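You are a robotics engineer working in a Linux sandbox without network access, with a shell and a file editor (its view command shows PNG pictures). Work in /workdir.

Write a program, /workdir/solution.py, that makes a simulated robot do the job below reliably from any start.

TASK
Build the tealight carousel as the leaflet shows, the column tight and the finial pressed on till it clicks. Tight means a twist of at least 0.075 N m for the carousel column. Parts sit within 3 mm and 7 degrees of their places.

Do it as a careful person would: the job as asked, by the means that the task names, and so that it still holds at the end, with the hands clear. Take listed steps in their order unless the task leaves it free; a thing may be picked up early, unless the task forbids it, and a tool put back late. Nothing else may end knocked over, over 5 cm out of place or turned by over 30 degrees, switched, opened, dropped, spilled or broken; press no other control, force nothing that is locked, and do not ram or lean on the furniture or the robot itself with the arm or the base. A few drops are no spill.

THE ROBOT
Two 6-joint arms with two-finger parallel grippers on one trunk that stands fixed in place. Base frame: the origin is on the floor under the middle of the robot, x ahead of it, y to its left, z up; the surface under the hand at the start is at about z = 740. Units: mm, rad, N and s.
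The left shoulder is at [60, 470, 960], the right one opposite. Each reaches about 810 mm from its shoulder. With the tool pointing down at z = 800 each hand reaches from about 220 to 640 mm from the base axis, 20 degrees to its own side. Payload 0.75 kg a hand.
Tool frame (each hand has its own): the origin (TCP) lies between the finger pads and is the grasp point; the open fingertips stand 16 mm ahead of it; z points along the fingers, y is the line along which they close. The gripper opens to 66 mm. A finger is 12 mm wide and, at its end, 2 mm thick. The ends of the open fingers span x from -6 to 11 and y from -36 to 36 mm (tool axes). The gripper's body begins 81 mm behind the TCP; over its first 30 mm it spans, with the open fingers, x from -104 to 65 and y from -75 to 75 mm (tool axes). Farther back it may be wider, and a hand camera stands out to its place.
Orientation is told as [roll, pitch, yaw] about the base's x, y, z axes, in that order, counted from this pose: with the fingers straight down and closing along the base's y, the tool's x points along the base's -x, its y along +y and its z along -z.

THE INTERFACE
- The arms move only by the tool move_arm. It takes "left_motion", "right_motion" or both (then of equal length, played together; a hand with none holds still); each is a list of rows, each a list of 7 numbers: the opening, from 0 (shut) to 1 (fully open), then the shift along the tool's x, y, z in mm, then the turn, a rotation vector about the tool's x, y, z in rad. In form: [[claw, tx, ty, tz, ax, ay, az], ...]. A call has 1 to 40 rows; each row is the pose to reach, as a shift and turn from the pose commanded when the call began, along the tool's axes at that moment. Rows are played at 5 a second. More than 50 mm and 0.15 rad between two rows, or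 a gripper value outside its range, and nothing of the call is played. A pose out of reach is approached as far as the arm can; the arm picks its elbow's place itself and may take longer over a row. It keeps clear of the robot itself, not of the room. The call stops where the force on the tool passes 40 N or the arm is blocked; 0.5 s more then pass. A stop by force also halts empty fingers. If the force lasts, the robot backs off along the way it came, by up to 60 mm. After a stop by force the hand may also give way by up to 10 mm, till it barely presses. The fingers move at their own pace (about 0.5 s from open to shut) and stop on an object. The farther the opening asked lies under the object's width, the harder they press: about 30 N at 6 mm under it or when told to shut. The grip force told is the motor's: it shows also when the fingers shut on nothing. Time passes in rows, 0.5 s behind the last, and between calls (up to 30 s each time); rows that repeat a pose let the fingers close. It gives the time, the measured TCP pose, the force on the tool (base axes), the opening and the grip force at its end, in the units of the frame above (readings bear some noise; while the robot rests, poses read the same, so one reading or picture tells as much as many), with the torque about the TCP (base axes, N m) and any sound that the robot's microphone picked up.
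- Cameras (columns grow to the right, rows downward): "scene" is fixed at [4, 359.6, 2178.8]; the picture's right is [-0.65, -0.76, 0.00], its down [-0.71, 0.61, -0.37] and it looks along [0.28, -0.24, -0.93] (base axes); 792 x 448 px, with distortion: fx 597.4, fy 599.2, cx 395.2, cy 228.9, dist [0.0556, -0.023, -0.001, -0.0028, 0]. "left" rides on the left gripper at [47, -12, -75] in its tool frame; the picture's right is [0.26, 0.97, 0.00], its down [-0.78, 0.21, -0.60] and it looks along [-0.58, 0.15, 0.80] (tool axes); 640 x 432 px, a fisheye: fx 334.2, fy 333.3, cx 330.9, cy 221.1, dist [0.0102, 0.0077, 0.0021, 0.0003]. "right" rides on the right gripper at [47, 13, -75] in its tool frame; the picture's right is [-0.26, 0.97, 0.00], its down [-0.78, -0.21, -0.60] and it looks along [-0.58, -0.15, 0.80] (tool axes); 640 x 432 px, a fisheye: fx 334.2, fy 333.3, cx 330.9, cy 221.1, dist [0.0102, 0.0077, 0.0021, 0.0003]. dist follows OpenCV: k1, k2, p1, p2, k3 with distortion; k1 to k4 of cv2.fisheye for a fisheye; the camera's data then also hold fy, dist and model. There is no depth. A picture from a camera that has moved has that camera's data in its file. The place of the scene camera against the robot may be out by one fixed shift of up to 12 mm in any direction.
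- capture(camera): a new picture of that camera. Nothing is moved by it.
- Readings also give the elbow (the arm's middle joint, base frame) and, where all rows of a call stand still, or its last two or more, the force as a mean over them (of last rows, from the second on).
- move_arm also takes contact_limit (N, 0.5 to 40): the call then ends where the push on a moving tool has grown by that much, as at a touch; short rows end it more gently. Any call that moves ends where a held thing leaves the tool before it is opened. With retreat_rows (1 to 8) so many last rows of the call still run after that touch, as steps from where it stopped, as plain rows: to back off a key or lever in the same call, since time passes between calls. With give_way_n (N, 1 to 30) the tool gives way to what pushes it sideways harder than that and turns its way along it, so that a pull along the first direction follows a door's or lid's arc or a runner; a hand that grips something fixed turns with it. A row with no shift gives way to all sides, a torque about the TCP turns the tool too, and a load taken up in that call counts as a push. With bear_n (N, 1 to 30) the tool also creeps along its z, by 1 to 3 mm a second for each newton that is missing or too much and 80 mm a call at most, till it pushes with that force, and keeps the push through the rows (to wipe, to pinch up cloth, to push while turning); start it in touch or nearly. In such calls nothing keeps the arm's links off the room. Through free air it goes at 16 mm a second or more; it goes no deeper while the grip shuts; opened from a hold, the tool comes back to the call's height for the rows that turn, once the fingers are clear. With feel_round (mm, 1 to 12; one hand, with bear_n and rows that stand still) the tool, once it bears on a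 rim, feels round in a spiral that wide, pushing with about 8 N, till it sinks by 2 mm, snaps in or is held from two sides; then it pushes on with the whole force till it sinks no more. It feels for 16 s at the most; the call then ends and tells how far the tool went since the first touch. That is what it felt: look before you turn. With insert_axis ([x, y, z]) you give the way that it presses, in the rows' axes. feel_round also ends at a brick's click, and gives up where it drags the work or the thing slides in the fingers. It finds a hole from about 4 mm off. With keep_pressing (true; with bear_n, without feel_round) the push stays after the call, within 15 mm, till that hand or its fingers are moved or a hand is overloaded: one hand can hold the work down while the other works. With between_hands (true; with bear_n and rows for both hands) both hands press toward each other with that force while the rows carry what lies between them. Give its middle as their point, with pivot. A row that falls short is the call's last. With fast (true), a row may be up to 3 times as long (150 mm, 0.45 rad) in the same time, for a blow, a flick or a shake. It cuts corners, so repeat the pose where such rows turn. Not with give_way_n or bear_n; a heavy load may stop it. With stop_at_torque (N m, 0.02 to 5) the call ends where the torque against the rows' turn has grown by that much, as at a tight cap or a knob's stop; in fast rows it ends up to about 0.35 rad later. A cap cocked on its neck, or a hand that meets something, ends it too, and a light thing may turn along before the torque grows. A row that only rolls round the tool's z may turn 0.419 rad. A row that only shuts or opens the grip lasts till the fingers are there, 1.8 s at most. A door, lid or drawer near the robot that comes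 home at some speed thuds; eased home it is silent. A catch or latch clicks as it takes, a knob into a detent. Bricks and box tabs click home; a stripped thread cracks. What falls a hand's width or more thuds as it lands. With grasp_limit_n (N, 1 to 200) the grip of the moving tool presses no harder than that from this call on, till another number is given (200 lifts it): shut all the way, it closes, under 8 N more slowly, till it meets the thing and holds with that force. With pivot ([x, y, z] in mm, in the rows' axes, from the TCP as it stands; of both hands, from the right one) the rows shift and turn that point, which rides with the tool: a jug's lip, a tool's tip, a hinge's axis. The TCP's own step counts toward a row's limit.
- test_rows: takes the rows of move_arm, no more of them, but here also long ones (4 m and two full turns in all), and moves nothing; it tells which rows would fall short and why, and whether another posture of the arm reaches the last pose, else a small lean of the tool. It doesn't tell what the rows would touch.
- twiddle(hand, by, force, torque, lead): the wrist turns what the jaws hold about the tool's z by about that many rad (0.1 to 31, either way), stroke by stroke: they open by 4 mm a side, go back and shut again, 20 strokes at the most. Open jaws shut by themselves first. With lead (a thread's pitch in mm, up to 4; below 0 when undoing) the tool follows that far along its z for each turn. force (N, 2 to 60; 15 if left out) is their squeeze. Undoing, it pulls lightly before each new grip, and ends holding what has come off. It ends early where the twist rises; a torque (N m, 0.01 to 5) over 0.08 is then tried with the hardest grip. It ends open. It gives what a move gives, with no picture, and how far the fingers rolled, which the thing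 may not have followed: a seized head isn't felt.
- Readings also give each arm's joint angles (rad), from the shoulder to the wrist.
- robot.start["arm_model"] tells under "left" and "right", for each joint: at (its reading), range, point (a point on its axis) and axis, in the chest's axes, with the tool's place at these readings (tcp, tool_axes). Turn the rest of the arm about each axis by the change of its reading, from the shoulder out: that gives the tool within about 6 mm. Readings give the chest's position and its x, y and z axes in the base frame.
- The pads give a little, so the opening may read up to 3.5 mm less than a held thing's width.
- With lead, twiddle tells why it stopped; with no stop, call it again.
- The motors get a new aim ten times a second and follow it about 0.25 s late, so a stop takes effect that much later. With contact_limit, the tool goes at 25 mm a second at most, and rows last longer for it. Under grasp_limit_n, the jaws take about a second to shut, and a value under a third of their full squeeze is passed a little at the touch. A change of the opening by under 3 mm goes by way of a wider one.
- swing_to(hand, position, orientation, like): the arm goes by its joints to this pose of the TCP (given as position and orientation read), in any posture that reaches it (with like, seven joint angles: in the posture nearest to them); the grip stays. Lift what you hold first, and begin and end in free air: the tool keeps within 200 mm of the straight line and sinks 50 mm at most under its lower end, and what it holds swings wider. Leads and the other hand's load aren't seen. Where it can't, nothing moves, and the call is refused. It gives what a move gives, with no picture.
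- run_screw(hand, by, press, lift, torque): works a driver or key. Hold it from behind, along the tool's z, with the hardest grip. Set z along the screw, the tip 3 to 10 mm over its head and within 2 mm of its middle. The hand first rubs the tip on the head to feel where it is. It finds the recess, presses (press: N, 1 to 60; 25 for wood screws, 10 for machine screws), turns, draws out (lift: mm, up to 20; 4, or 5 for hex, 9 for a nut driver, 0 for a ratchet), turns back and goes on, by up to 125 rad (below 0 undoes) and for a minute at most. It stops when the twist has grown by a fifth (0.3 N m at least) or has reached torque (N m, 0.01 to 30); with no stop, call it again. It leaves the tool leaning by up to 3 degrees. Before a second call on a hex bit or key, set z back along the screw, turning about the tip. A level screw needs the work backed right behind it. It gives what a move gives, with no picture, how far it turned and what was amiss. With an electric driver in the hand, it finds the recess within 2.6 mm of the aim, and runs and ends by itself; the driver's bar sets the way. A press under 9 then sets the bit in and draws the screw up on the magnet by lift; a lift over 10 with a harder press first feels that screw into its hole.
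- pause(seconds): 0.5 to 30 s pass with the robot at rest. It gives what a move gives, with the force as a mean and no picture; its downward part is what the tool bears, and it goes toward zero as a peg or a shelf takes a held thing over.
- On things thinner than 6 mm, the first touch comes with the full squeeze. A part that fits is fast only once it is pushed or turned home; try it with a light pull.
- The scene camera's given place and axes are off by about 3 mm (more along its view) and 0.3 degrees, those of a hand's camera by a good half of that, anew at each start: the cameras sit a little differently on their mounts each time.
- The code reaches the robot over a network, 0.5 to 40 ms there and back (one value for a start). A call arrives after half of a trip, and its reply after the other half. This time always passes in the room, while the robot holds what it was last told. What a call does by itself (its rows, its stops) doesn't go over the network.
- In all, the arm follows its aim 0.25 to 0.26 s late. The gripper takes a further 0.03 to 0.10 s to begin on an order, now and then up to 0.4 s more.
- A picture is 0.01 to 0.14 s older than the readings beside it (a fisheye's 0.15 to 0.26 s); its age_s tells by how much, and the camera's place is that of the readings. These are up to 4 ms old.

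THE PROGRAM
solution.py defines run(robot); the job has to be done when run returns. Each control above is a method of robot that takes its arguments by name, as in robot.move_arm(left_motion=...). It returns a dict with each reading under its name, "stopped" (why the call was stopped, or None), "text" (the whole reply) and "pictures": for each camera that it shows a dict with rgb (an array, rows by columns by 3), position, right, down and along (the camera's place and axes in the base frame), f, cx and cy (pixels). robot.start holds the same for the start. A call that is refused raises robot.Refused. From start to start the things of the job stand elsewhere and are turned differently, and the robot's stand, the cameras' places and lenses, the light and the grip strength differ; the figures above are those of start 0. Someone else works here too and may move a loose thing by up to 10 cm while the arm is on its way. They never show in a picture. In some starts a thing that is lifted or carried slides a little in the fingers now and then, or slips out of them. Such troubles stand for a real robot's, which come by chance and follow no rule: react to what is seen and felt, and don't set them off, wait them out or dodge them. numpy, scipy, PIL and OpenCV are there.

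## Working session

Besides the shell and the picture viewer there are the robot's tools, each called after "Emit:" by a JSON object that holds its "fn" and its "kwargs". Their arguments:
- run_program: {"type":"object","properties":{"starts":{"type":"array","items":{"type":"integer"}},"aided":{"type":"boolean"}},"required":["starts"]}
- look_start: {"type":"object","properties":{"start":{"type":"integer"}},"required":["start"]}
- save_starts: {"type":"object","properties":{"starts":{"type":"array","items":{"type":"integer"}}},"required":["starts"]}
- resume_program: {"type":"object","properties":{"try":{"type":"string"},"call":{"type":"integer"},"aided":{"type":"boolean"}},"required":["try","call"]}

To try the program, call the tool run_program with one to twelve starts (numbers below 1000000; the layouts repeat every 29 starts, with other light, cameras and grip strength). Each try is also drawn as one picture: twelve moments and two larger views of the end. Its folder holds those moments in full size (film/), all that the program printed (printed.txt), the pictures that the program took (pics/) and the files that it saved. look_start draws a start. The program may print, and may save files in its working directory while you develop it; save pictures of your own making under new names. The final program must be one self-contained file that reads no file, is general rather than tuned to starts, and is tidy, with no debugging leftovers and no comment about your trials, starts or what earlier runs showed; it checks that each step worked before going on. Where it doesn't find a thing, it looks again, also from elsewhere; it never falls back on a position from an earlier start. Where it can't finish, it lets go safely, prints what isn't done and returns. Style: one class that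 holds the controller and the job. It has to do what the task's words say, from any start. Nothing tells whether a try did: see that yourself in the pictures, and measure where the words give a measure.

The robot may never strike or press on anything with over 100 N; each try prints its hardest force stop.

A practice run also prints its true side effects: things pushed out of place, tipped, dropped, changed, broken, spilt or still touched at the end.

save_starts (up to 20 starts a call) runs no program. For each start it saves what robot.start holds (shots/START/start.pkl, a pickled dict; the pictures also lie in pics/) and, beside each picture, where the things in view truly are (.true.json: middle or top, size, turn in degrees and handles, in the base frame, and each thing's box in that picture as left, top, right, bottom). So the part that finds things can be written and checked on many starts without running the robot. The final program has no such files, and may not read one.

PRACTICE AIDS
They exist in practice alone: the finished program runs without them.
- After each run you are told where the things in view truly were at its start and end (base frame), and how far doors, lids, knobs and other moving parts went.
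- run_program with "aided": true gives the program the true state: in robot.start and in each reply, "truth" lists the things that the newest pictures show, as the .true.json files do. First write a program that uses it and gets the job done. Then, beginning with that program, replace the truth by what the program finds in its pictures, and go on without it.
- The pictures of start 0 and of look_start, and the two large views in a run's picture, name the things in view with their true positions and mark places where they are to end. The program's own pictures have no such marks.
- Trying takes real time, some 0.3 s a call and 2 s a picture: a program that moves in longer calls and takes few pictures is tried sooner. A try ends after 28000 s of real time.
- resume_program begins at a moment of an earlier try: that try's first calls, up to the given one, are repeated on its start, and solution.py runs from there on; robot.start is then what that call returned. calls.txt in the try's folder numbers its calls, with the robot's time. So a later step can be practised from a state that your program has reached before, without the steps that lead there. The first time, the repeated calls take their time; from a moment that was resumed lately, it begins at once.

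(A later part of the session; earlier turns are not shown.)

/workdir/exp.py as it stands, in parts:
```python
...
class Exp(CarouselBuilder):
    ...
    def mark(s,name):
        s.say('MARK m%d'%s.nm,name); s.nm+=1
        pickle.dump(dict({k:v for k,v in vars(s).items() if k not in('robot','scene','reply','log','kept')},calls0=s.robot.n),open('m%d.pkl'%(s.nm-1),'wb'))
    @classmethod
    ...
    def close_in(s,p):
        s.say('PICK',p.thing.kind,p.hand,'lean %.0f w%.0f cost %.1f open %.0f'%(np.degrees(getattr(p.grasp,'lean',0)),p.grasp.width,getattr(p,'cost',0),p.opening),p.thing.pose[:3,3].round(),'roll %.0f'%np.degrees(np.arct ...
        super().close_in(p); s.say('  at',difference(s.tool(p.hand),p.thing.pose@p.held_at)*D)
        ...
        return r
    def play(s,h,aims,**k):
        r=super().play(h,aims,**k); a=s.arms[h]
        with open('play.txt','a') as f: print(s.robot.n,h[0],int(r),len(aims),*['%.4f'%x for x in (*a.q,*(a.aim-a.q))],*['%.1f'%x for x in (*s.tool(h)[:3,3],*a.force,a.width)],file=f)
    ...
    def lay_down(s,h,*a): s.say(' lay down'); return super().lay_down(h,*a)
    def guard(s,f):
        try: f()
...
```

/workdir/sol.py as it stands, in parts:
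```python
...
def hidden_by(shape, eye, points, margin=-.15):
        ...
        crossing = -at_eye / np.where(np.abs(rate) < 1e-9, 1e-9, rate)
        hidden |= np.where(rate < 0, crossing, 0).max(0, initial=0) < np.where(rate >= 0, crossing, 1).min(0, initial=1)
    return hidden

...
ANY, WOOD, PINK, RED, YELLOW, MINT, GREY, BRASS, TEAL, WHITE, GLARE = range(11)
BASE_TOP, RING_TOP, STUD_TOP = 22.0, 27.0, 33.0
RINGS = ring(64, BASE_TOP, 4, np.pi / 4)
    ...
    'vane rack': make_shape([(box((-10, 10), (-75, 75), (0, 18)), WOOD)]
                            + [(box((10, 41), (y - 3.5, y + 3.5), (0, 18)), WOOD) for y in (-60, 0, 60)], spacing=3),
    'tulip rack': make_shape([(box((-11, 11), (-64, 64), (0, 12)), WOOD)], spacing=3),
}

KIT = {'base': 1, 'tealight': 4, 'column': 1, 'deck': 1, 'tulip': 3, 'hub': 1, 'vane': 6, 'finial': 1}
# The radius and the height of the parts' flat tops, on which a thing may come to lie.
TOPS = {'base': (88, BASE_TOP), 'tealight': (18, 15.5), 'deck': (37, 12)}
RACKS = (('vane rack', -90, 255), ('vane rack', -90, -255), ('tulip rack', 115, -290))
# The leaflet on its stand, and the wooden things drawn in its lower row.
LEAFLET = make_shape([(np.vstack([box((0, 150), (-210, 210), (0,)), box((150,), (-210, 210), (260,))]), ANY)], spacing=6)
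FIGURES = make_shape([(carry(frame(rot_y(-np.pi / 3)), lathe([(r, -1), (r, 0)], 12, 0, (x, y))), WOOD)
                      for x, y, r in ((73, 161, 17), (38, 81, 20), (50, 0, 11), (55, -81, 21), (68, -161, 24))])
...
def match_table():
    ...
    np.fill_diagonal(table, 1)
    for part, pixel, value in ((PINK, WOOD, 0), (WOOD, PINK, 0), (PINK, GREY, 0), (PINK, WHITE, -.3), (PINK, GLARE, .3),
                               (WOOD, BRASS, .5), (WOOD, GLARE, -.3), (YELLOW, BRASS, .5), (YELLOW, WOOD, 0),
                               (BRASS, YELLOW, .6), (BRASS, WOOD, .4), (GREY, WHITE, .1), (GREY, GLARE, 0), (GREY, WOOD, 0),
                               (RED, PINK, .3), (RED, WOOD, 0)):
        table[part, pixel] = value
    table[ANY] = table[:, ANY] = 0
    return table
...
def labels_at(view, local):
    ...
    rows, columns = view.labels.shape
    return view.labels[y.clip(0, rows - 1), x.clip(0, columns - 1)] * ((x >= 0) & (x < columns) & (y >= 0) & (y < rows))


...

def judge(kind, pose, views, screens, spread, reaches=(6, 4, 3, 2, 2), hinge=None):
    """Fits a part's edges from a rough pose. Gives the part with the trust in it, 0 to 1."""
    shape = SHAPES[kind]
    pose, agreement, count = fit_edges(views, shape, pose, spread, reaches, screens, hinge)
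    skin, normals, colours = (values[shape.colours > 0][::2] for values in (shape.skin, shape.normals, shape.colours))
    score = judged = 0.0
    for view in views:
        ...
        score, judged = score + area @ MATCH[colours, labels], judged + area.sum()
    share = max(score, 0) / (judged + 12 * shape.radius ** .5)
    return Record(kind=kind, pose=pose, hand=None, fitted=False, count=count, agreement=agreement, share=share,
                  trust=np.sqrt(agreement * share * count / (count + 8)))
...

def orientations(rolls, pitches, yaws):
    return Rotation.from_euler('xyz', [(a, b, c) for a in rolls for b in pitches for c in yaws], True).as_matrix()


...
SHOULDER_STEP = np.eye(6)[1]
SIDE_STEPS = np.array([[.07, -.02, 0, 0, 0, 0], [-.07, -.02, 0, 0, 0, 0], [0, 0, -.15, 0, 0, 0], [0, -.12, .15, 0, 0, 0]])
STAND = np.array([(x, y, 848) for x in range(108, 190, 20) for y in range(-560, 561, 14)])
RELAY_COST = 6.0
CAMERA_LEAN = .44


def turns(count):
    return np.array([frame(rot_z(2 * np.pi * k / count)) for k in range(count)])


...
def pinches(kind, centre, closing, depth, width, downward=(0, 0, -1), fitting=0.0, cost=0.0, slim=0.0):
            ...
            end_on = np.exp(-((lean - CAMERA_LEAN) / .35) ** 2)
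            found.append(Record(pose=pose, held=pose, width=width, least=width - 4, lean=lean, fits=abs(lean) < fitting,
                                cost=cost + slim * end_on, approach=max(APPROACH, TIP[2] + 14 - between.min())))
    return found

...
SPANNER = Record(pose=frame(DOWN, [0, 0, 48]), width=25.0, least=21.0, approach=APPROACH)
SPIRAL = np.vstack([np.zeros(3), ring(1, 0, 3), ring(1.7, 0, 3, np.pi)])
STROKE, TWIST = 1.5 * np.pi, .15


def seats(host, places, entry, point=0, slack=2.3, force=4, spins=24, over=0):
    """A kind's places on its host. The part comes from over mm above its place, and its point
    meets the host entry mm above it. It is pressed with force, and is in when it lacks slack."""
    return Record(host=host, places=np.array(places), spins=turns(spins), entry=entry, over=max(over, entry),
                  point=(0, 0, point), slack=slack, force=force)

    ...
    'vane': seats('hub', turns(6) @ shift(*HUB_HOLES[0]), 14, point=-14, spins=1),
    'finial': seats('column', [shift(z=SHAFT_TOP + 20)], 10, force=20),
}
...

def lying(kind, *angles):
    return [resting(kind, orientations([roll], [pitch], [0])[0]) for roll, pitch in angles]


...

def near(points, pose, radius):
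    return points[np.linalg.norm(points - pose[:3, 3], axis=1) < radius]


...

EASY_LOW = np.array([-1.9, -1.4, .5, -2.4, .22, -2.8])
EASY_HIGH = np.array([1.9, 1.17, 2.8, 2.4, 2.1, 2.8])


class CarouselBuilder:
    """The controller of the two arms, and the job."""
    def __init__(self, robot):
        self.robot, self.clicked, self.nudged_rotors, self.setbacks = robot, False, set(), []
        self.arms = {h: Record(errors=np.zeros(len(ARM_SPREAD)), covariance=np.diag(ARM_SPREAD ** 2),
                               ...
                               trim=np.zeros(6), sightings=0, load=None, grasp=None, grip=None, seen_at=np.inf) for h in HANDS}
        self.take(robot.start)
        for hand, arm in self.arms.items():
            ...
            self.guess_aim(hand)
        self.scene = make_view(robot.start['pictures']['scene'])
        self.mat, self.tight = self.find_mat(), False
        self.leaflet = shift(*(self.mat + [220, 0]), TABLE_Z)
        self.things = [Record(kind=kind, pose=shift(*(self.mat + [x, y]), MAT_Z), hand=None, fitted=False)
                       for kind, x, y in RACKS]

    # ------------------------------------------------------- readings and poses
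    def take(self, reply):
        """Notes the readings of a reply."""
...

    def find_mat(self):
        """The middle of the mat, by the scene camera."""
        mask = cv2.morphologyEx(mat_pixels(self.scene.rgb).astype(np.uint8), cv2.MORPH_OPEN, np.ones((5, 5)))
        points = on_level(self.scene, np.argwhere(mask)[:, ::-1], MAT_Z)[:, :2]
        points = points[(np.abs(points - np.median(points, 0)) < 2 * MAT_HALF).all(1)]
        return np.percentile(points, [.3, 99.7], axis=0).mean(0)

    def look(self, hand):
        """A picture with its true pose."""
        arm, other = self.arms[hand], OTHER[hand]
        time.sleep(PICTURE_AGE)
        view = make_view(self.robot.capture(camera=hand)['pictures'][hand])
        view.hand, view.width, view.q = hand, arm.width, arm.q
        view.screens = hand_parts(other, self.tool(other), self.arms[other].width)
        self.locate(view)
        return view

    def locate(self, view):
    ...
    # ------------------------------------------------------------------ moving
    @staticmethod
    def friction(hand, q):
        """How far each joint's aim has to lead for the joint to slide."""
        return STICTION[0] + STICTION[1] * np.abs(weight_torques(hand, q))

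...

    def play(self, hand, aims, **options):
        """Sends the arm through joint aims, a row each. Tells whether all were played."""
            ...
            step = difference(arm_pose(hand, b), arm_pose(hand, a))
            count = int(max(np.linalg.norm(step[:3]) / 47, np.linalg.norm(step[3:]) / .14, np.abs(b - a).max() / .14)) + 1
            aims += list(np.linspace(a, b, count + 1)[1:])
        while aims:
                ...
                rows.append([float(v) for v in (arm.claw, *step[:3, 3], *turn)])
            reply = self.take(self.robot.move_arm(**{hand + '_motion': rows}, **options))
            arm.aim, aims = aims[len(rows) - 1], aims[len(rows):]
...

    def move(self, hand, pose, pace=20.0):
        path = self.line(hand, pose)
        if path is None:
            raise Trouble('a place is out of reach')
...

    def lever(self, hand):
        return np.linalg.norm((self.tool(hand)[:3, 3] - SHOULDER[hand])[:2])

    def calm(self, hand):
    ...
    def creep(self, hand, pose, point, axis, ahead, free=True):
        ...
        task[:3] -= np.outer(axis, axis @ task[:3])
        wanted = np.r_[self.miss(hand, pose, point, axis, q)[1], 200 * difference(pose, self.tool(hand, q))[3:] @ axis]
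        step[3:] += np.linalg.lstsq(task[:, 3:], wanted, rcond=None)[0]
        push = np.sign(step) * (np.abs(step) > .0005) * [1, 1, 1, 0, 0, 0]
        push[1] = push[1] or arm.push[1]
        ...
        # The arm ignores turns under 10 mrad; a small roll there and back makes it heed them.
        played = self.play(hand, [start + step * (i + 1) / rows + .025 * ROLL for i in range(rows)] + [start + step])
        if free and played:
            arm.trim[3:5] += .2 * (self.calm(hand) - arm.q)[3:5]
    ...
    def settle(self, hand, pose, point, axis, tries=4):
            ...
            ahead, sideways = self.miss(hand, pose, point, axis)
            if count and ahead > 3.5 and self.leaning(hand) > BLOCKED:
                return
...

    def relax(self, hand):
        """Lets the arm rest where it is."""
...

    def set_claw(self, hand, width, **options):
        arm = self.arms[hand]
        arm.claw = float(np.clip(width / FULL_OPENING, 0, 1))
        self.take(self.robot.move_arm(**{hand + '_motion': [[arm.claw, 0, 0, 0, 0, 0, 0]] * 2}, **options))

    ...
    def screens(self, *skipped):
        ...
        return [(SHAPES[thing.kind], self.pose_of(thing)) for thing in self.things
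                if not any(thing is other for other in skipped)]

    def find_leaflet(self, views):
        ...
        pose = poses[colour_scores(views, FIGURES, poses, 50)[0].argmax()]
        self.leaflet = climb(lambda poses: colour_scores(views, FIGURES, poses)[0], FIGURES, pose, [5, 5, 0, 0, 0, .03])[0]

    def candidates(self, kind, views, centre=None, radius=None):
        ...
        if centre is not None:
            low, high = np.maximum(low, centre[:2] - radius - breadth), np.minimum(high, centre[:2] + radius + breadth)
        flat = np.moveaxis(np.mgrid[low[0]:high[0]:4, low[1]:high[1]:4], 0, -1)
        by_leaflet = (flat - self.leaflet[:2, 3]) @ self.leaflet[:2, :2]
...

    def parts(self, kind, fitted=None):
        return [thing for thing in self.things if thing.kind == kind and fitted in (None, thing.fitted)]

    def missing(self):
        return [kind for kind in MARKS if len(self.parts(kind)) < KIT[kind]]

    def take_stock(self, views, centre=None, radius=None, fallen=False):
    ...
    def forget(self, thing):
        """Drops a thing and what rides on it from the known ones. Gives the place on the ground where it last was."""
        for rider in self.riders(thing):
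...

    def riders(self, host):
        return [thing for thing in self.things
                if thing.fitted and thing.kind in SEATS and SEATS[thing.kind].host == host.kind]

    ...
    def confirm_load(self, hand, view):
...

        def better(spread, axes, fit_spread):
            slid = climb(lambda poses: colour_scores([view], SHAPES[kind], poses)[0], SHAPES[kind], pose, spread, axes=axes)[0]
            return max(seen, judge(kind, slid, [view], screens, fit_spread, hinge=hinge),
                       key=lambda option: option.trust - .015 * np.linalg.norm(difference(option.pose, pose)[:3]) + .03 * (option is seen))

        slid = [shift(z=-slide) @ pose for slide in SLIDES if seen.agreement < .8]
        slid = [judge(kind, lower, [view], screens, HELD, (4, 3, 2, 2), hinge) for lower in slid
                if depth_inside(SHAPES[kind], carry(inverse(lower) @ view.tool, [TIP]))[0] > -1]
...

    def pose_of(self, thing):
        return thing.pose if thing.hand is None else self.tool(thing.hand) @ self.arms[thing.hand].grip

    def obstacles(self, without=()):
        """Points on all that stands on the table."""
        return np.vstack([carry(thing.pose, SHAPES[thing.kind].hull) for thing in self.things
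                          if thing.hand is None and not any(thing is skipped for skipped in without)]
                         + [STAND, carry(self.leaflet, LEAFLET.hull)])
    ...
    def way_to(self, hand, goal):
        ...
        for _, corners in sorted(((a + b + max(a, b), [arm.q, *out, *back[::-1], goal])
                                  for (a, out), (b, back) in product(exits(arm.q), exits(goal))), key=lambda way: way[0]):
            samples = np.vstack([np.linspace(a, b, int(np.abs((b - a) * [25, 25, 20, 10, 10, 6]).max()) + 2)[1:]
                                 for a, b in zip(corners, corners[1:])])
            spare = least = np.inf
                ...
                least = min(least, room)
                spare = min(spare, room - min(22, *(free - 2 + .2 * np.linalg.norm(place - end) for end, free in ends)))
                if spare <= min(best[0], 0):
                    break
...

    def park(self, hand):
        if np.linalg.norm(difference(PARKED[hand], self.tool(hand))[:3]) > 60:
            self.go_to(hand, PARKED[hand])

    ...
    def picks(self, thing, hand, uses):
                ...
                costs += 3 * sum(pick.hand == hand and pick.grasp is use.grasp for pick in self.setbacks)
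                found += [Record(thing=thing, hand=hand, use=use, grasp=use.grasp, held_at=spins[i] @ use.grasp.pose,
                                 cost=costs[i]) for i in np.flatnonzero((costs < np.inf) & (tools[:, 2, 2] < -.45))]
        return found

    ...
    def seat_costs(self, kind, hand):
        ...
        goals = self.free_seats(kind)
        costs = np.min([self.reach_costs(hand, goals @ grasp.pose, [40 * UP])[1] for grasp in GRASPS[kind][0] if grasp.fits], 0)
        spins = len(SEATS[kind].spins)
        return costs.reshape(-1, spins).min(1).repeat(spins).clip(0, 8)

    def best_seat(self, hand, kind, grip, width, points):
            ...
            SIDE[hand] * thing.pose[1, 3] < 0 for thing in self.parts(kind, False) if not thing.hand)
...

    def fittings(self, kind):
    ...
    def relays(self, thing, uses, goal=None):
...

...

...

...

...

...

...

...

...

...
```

```bash
cd /workdir && cp -r src src_040 && python3 - <<'E'
from ed import *
# ---- shapes
sub('b1_shapes','''        hidden |= np.where(rate < 0, crossing, 0).max(0, initial=0) < np.where(rate >= 0, crossing, 1).min(0, initial=1)
''','''        enters = np.where(rate < 0, crossing, 0).max(0, initial=0)
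        hidden |= enters < np.where(rate >= 0, crossing, 1).min(0, initial=1)
''')
sub('b2_parts','BASE_TOP, RING_TOP, STUD_TOP = 22.0, 27.0, 33.0','BASE_TOP, RING_TOP = 22.0, 27.0')
sub('b2_parts','''                            + [(box((10, 41), (y - 3.5, y + 3.5), (0, 18)), WOOD) for y in (-60, 0, 60)], spacing=3),''','''                            + [(box((10, 41), (y - 3.5, y + 3.5), (0, 18)), WOOD) for y in (-60, 0, 60)],
                            spacing=3),''')
sub('b2_parts',"KIT = {'base'","# The parts and their numbers, in the order of the leaflet's steps.\nKIT = {'base'")
sub('b2_parts',"RACKS = (","# The racks that are built onto the mat, from its middle.\nRACKS = (")
sub('b2_parts','''LEAFLET = make_shape([(np.vstack([box((0, 150), (-210, 210), (0,)), box((150,), (-210, 210), (260,))]), ANY)], spacing=6)''','''LEAFLET = make_shape([(np.vstack([box((0, 150), (-210, 210), (0,)), box((150,), (-210, 210), (260,))]), ANY)],
                     spacing=6)''')
# ---- colour
cut('b3x_colour','    for part, pixel, value in (','        table[part, pixel]','''    for part, pixel, value in (
            (PINK, WOOD, 0), (PINK, GREY, 0), (PINK, WHITE, -.3), (PINK, GLARE, .3),
            (WOOD, PINK, 0), (WOOD, BRASS, .5), (WOOD, GLARE, -.3), (YELLOW, BRASS, .5), (YELLOW, WOOD, 0),
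            (BRASS, YELLOW, .6), (BRASS, WOOD, .4), (GREY, WHITE, .1), (GREY, GLARE, 0), (GREY, WOOD, 0),
            (RED, PINK, .3), (RED, WOOD, 0)):
''')
sub('b3x_colour','''    return view.labels[y.clip(0, rows - 1), x.clip(0, columns - 1)] * ((x >= 0) & (x < columns) & (y >= 0) & (y < rows))
''','''    inside = (x >= 0) & (x < columns) & (y >= 0) & (y < rows)
    return view.labels[y.clip(0, rows - 1), x.clip(0, columns - 1)] * inside
''')
sub('b3x_colour','''    """Fits a part's edges from a rough pose. Gives the part with the trust in it, 0 to 1."""''','''    """Fits a part's edges from a rough pose. Gives the part with the trust in it, 0 to 1, which rests
    on edges and colours; where nearly all of many edges fit, the colours need not."""''')
sub('b3x_colour','''    skin, normals, colours = (values[shape.colours > 0][::2] for values in (shape.skin, shape.normals, shape.colours))
''','''    index = np.flatnonzero(shape.colours)[::2]
    skin, normals, colours = shape.skin[index], shape.normals[index], shape.colours[index]
''')
sub('b3x_colour','''    share = max(score, 0) / (judged + 12 * shape.radius ** .5)
''','''    share = max(score / (judged + 12 * shape.radius ** .5), 2.5 * (agreement - .75) * (count > 100), 0)
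''')
sub('b3x_colour','''def orientations(rolls, pitches, yaws):
''','''def orientations(rolls, pitches, yaws):
    """The rotations for all combinations of these angles, in degrees."""
''')
# ---- reach
sub('b4_reach','''SIDE_STEPS = np.array([[.07, -.02, 0, 0, 0, 0], [-.07, -.02, 0, 0, 0, 0], [0, 0, -.15, 0, 0, 0], [0, -.12, .15, 0, 0, 0]])
STAND =''','''SIDE_STEPS = np.array([[.07, -.02, 0, 0, 0, 0], [-.07, -.02, 0, 0, 0, 0],
                       [0, 0, -.15, 0, 0, 0], [0, -.12, .15, 0, 0, 0]])
# The joint angles within which the arms work well.
EASY_LOW = np.array([-1.9, -1.4, .5, -2.4, .22, -2.8])
EASY_HIGH = np.array([1.9, 1.17, 2.8, 2.4, 2.1, 2.8])
# Points on the front of the robot's own stand.
STAND =''')
sub('b4_reach','''

EASY_LOW = np.array([-1.9, -1.4, .5, -2.4, .22, -2.8])
EASY_HIGH = np.array([1.9, 1.17, 2.8, 2.4, 2.1, 2.8])
''','')
sub('b4_reach','''def turns(count):
''','''def turns(count):
    """So many poses, evenly turned about z."""
''')
sub('b4_reach','''            found.append(Record(pose=pose, held=pose, width=width, least=width - 4, lean=lean, fits=abs(lean) < fitting,
                                cost=cost + slim * end_on, approach=max(APPROACH, TIP[2] + 14 - between.min())))
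''','''            found.append(Record(pose=pose, held=pose, width=width, least=width - 4, fits=abs(lean) < fitting,
                                cost=cost + slim * end_on, approach=max(APPROACH, TIP[2] + 14 - between.min())))
''')
sub('b4_reach','''SPIRAL = np.vstack([np.zeros(3), ring(1, 0, 3), ring(1.7, 0, 3, np.pi)])
STROKE, TWIST = 1.5 * np.pi, .15
''','''# The turn of one stroke, and the twist to reach in N m: twice what is asked, as it is read roughly.
STROKE, TWIST = 1.5 * np.pi, .15
# Where a part that has come down on the rim of its opening is tried next.
SPIRAL = np.vstack([np.zeros(3), ring(1, 0, 3), ring(1.7, 0, 3, np.pi)])
''')
sub('b4_reach','''def lying(kind, *angles):
''','''def lying(kind, *angles):
    """The resting poses of a part for pairs of roll and pitch, in degrees."""
''')
sub('b4_reach','''def near(points, pose, radius):
''','''def near(points, pose, radius):
    """Those of the points that lie within radius of a pose."""
''')
# ---- controller
cut('c_ctrl','        self.robot, self.clicked','        self.take(robot.start)','''        self.robot, self.mat, self.leaflet = robot, None, None
        self.things, self.setbacks, self.nudged_rotors = [], [], set()
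        self.tight = self.clicked = False
        self.arms = {h: Record(errors=np.zeros(len(ARM_SPREAD)), covariance=np.diag(ARM_SPREAD ** 2), sightings=0,
                               mount=MOUNT[h], gain=np.ones(3, np.float32), q=None, claw=1.0, trim=np.zeros(6),
                               load=None, grasp=None, grip=None, seen_at=np.inf) for h in HANDS}
''')
cut('c_ctrl',"        self.scene = make_view(","\n    # ------------------------------------------------------- readings",'')
cut('c_ctrl','    def find_mat(self):','    def look(self','''    def find_mat(self):
        """Finds the middle of the mat with the scene camera, and so the racks and, roughly, the leaflet."""
        for _ in range(3):
            scene = make_view(self.robot.capture(camera='scene')['pictures']['scene'])
            mask = cv2.morphologyEx(mat_pixels(scene.rgb).astype(np.uint8), cv2.MORPH_OPEN, np.ones((5, 5)))
            if mask.sum() > 2000:
                break
        else:
            raise Trouble('the mat is not found')
        points = on_level(scene, np.argwhere(mask)[:, ::-1], MAT_Z)[:, :2]
        points = points[(np.abs(points - np.median(points, 0)) < 2 * MAT_HALF).all(1)]
        self.mat = np.percentile(points, [.3, 99.7], axis=0).mean(0)
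        self.leaflet = shift(*(self.mat + [220, 0]), TABLE_Z)
        self.things = [Record(kind=kind, pose=shift(*(self.mat + [x, y]), MAT_Z), hand=None, fitted=False)
                       for kind, x, y in RACKS]

''')
sub('c_ctrl','''            count = int(max(np.linalg.norm(step[:3]) / 47, np.linalg.norm(step[3:]) / .14, np.abs(b - a).max() / .14)) + 1
''','''            angle = max(np.linalg.norm(step[3:]), np.abs(b - a).max())
            count = int(max(np.linalg.norm(step[:3]) / 47, angle / .14)) + 1
''')
sub('c_ctrl','''        wanted = np.r_[self.miss(hand, pose, point, axis, q)[1], 200 * difference(pose, self.tool(hand, q))[3:] @ axis]
''','''        wanted = np.r_[self.miss(hand, pose, point, axis, q)[1],
                       200 * difference(pose, self.tool(hand, q))[3:] @ axis]
''')
sub('c_ctrl','''        played = self.play(hand, [start + step * (i + 1) / rows + .025 * ROLL for i in range(rows)] + [start + step])
''','''        aims = [start + step * (i + 1) / rows + .025 * ROLL for i in range(rows)]
        played = self.play(hand, aims + [start + step])
''')
cut('c_ctrl',"            if count and ahead > 3.5","    def relax(self",'''            level, centred = -2.5 < ahead < 1.2, np.linalg.norm(self.miss(hand, pose, point, axis, self.calm(hand))[1]) < .5
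            if count and ahead > 3.5 and self.leaning(hand) > BLOCKED:
                return
            if np.linalg.norm(sideways) > 4 or np.linalg.norm(difference(pose, self.tool(hand))[3:]) > .04:
                self.move(hand, nudged(pose, np.r_[-axis * np.clip(ahead, 0, 4), 0, 0, 0]), 8)
            elif count and level and centred:
                return
            else:
                step = 0 if -2.5 < ahead < .8 else ahead - .4 - .2 * max(ahead - 3, 0)
                self.creep(hand, pose, point, axis, step)

''')
sub('c_ctrl','''            level, centred = -2.5 < ahead < 1.2, np.linalg.norm(self.miss(hand, pose, point, axis, self.calm(hand))[1]) < .5
''','''            centred = np.linalg.norm(self.miss(hand, pose, point, axis, self.calm(hand))[1]) < .5
''')
sub('c_ctrl','elif count and level and centred:','elif count and centred and -2.5 < ahead < 1.2:')
sub('c_ctrl','''    def move(self, hand, pose, pace=20.0):
''','''    def move(self, hand, pose, pace=20.0):
        """Goes straight to a true pose."""
''')
sub('c_ctrl','''    def lever(self, hand):
''','''    def lever(self, hand):
        """How far the tool is out from its shoulder."""
''')
sub('c_ctrl','''    def set_claw(self, hand, width, **options):
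        arm = self.arms[hand]
        arm.claw = float(np.clip(width / FULL_OPENING, 0, 1))
        self.take(self.robot.move_arm(**{hand + '_motion': [[arm.claw, 0, 0, 0, 0, 0, 0]] * 2}, **options))''','''    def set_claw(self, hand, width):
        """Opens or shuts the fingers to a width in mm."""
        arm = self.arms[hand]
        arm.claw = float(np.clip(width / FULL_OPENING, 0, 1))
        self.take(self.robot.move_arm(**{hand + '_motion': [[arm.claw, 0, 0, 0, 0, 0, 0]] * 2}))''')
sub('c_ctrl','def play(self, hand, aims, **options):','def play(self, hand, aims):')
sub('c_ctrl',"rows}, **options))","rows}))")
# ---- finding
sub('cf_find','''        self.leaflet = climb(lambda poses: colour_scores(views, FIGURES, poses)[0], FIGURES, pose, [5, 5, 0, 0, 0, .03])[0]
''','''        self.leaflet = climb(colour_merit(views, FIGURES), FIGURES, pose, [5, 5, 0, 0, 0, .03])[0]
''')
sub('b3x_colour','def judge(kind','''def colour_merit(views, shape):
    """A measure of poses: how well the shape's colours fit the views."""
    return lambda poses: colour_scores(views, shape, poses)[0]


def judge(kind''')
sub('cf_find','''            low, high = np.maximum(low, centre[:2] - radius - breadth), np.minimum(high, centre[:2] + radius + breadth)
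''','''            low = np.maximum(low, centre[:2] - radius - breadth)
            high = np.minimum(high, centre[:2] + radius + breadth)
''')
sub('cf_find','''"""Drops a thing and what rides on it from the known ones. Gives the place on the ground where it last was."""''','''"""Drops a thing and what rides on it from the known ones. Gives the place under where it was."""''')
cut('cf_find','        def better(spread','        slid = [shift(z=-slide)','''        def better(spread, axes, fit_spread):
            """The fit so far, or a better one that is found by the colours around it."""
            rough = climb(colour_merit([view], SHAPES[kind]), SHAPES[kind], pose, spread, axes=axes)[0]
            return max(seen, judge(kind, rough, [view], screens, fit_spread, hinge=hinge), key=lambda option: (
                option.trust - .015 * np.linalg.norm(difference(option.pose, pose)[:3]) + .03 * (option is seen)))

''')
sub('cf_find','''    def parts(self, kind, fitted=None):
''','''    def parts(self, kind, fitted=None):
        """The known parts of a kind: all, or the fitted or the loose ones."""
''')
sub('cf_find','''    def missing(self):
''','''    def missing(self):
        """The kinds of which not all parts are known."""
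''')
sub('cf_find','''    def riders(self, host):
''','''    def riders(self, host):
        """The parts that are fitted to a part."""
''')
# ---- planning
sub('d_plan','''                                  for (a, out), (b, back) in product(exits(arm.q), exits(goal))), key=lambda way: way[0]):
''','''                                  for (a, out), (b, back) in product(exits(arm.q), exits(goal))),
                                 key=lambda way: way[0]):
''')
sub('d_plan','''                spare = min(spare, room - min(22, *(free - 2 + .2 * np.linalg.norm(place - end) for end, free in ends)))
''','''                needed = min(22, *(free - 2 + .2 * np.linalg.norm(place - end) for end, free in ends))
                spare = min(spare, room - needed)
''')
sub('d_plan','''                found += [Record(thing=thing, hand=hand, use=use, grasp=use.grasp, held_at=spins[i] @ use.grasp.pose,
                                 cost=costs[i]) for i in np.flatnonzero((costs < np.inf) & (tools[:, 2, 2] < -.45))]
''','''                found += [Record(thing=thing, hand=hand, use=use, grasp=use.grasp, cost=costs[i],
                                 held_at=spins[i] @ use.grasp.pose)
                          for i in np.flatnonzero((costs < np.inf) & (tools[:, 2, 2] < -.45))]
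''')
sub('d_plan','''        costs = np.min([self.reach_costs(hand, goals @ grasp.pose, [40 * UP])[1] for grasp in GRASPS[kind][0] if grasp.fits], 0)
''','''        costs = np.min([self.reach_costs(hand, goals @ grasp.pose, [40 * UP])[1]
                        for grasp in GRASPS[kind][0] if grasp.fits], 0)
''')
sub('d_plan','''        return self.best_setting(hand, grip, width, self.free_seats(kind), SEATS[kind].over, points, theirs.max() - theirs)
''','''        return self.best_setting(hand, grip, width, self.free_seats(kind), SEATS[kind].over, points,
                                 theirs.max() - theirs)
''')
sub('d_plan','''            later = self.pick_costs(landing.poses @ landing.rests[0], {hand: uses[hand] + laid[hand] for hand in HANDS}, points)
''','''            later = self.pick_costs(landing.poses @ landing.rests[0],
                                    {hand: uses[hand] + laid[hand] for hand in HANDS}, points)
''')
sub('d_plan','''        costs = (np.minimum(*reach.values()) + np.square((np.hypot(spots[:, 0] - 60, 470 + np.abs(spots[:, 1])) - 555).clip(0) / 16)
''','''        farthest = np.max([np.linalg.norm(spots - SHOULDER[hand][:2], axis=1) for hand in HANDS], 0)
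        costs = (np.minimum(*reach.values()) + np.square((farthest - 555).clip(0) / 16)
''')
sub('d_plan','''    def pose_of(self, thing):
''','''    def pose_of(self, thing):
        """A thing's pose, whether it lies or is held."""
''')
sub('d_plan','''    def park(self, hand):
''','''    def park(self, hand):
        """Takes a hand out of the way."""
''')
sub('d_plan','def obstacles(self, without=()):','def obstacles(self, skipped=()):')
sub('d_plan','''        """Points on all that stands on the table."""''','''        """Points on all that stands on the table, but the skipped things."""''')
sub('d_plan','not any(thing is skipped for skipped in without)]','not any(thing is other for other in skipped)]')
# ---- handling
cut('e_hand','        for back in (pick.grasp.approach - 24, 0):','        if np.linalg.norm(carry(pose, TIP)','''        nearby = pose @ shift(z=24 - pick.grasp.approach)
        self.move(hand, nearby @ shift(z=-5), 12)
        self.settle(hand, nearby, TIP, pose[:3, 2])
        self.settle(hand, pose, TIP, pose[:3, 2], 7)
''')
cut('e_hand',"        seat, offsets, self.clicked =","        return self.miss(hand, pose, point, -UP)[0]",'''        seat, offsets = SEATS[arm.load.kind], list(SPIRAL)
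        pose, point = goal @ inverse(arm.grip), carry(arm.grip, seat.point)
        self.nudged_rotors = set(ROTORS)
        for _ in range(40):
            left, sideways = self.miss(hand, pose, point, -UP)
            inside, bearing = left < seat.entry - 3, self.leaning(hand) > seat.force + more_force
            home = left < -3 or inside and (bearing or seat.clicks and self.clicked)
            if home or bearing and (not offsets or left > seat.entry + 4):
                break
            aim = shift(*-sideways) @ pose if inside else shift(*offsets.pop(0)) @ pose if bearing else pose
            step = 0 if bearing else np.clip(left, 2.5, 8) if inside and self.leaning(hand) < 1 else 2.5
            if not self.creep(hand, aim, point, -UP, step, free=left > seat.entry + 2):
                break
''')
sub('e_hand',"if self.clicked if kind == 'finial' else left < seat.slack:","if self.clicked if seat.clicks else left < seat.slack:")
sub('e_hand',"if left < seat.entry - 3 and kind != 'finial':","if left < seat.entry - 3 and not seat.clicks:")
sub('e_hand','''        host, place = self.parts(seat.host)[0], None
''','''        host, place = self.parts(seat.host)[0], None
        self.clicked = self.clicked and not seat.clicks
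''')
sub('b4_reach','def seats(host, places, entry, point=0, slack=2.3, force=4, spins=24, over=0):','def seats(host, places, entry, point=0, slack=2.3, force=4, spins=24, over=0, clicks=False):')
sub('b4_reach','''    meets the host entry mm above it. It is pressed with force, and is in when it lacks slack."""''','''    meets the host entry mm above it. It is pressed with force, and is in when it lacks slack
    at most, or when it clicks."""''')
sub('b4_reach','slack=slack, force=force)','slack=slack, force=force, clicks=clicks)')
sub('b4_reach','10, force=20),','10, force=20, clicks=True),')
# ---- job
cut('f_job','    def work(self):','    def build(self):','''    def work(self):
        """Does the job, or else tells what is left undone; the hands end empty and out of the way."""
        try:
            self.build()
            print('The carousel is built.')
        except Exception as error:
            print(f'Given up: {error}. Not done: {", ".join(self.undone()) or "the last check"}.')
        if self.mat is not None:
            self.let_go()

    def let_go(self):
        """Lays down what the hands hold and takes them out of the way, as far as that works."""
        def tried(step, *arguments):
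            try:
                step(*arguments)
            except (Trouble, self.robot.Refused) as trouble:
                print(f'While letting go: {trouble}.')

        tried(self.recover)
        for hand in HANDS:
            if self.arms[hand].load:
                tried(self.release, hand)
            tried(self.park, hand)

''')
sub('f_job','''        for hand in HANDS:
            self.swing(hand, arm_joints(hand, PARKED[hand]))''','''        self.find_mat()
        for hand in HANDS:
            self.swing(hand, arm_joints(hand, PARKED[hand]))''')
sub('f_job','''            steps += [kind] * (count - len(self.parts(kind, True))) + ['tightening'] * (kind == 'column' and not self.tight)
''','''            steps += [kind] * (count - len(self.parts(kind, True)))
            if kind == 'column' and not self.tight:
                steps.append('tightening')
''')
sub('f_job','''    def note(self, trouble):
''','''    @staticmethod
    def note(trouble):
        """Tells why a step is tried again."""
''')
cut('f_job',"        pick = self.best_pick([base], {hand","        self.grab(pick)\n        self.move(pick.hand",'''        uses = {hand: [Record(grasp=grasp,
                              cost=self.best_setting(hand, inverse(grasp.pose), grasp.width, moved, 0, points)[0])
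                       for grasp in GRASPS['base'][0] if grasp.fits] for hand in HANDS}
        pick = self.best_pick([base], uses)
''')
sub('f_job','''            self.press_down(hand, seat, 3)
''','''            self.press_down(hand, seat, 3 + attempt / 2)
            if SEATS[kind].clicks and not self.clicked:
                raise Trouble(f'the {kind} has not clicked')
''')
sub('f_job','''    def see_rotors(self, view):
''','''    def see_rotors(self, view):
        """Corrects the poses of the carousel, its deck and its hub by a view."""
''')
sub('f_job',"column, base = self.parts('column')[0], self.parts('base')[0]\n        grasps","column = self.parts('column')[0]\n        grasps")
cut('f_job',"        if turned:\n","    def find_carousel",'''        if turned:
            screens = self.screens(base, *self.parts('tealight', True))
            self.put_at(base, self.spun('base', base.pose, [view], screens))
        shown = len(visible_edges(view, SHAPES['base'], base.pose, self.screens(base)))
        covered = self.parts('deck', True)
        if shown <= 25 or self.confirm(base, view, UNTURNED if covered else LEVEL):
            return
        if shown > 60 or not covered:
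            self.lose(base, 'the carousel has been moved')

''')
sub('f_job','''def run(robot):
''','''def run(robot):
    """Builds the carousel."""
''')
s=open('exp.py').read()
s=s.replace("def play(s,h,aims,**k):\n        r=super().play(h,aims,**k)","def play(s,h,aims):\n        r=super().play(h,aims)").replace("'robot','scene','reply'","'robot','reply'")
s=s.replace("np.degrees(getattr(p.grasp,'lean',0))","np.degrees(np.arccos(np.clip(-p.grasp.pose[2,2],-1,1)))")
s=s.replace("    def guard(s,f):","    def build(s):\n        try: super().build()\n        except Exception: traceback.print_exc(file=s.log); raise\n    def guard(s,f):")
open('exp.py','w').write(s)
E
sh build.sh; python3 -c "import sol"; awk 'length>116' sol.py; grep -n "\.lean\b\|self.scene" sol.py; wc -l sol.py; sed -n '/^class CarouselBuilder/,/def take/p' sol.py
```

```text
2331 sol.py
class CarouselBuilder:
    """The controller of the two arms, and the job."""

    def __init__(self, robot):
        self.robot, self.mat, self.leaflet = robot, None, None
        self.things, self.setbacks, self.nudged_rotors = [], [], set()
        self.tight = self.clicked = False
        self.arms = {h: Record(errors=np.zeros(len(ARM_SPREAD)), covariance=np.diag(ARM_SPREAD ** 2), sightings=0,
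                               mount=MOUNT[h], gain=np.ones(3, np.float32), q=None, claw=1.0, trim=np.zeros(6),
                               load=None, grasp=None, grip=None, seen_at=np.inf) for h in HANDS}
        self.take(robot.start)
        for hand, arm in self.arms.items():
            view = make_view(robot.start['pictures'][hand])
            view.width = arm.width
            arm.mount = mount_from_fingers([view], hand)
            arm.errors[21:24] = (arm.mount - MOUNT[hand])[:3, 3]
            self.guess_aim(hand)

    # ------------------------------------------------------- readings and poses
    def take(self, reply):
```

```bash
cd /workdir && cp full.py solution.py && cat > chk.sh <<'E'
for d in /workdir/runs/$1; do echo "$(basename $d): $(grep -o "TROUBLE.*\|SIDE.*\|screw [0-9.]\{3,4\}\|'stopped': '.\{70\}\|heard': '[a-z]*\|turned hub -\?[0-9][0-9]\+\|Traceback" $d/log.txt | sed "s/TROUBLE Trouble//; s/heard': '//; s/'stopped': 'stopped in//" | tr '\n' ';')"; done
E
sh chk.sh '040*'
```

```text
040_start82: screw 0.46;snap;
040_start83: screw 0.38;('the hub is no longer there');('the vane is no longer there');snap;
040_start84: screw 0.36;snap;
040_start85: screw 0.35;snap;
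040_start86: screw 0.32;('the deck is no longer there');snap;
040_start87: ('the base is no longer there');screw 0.18;snap;
```

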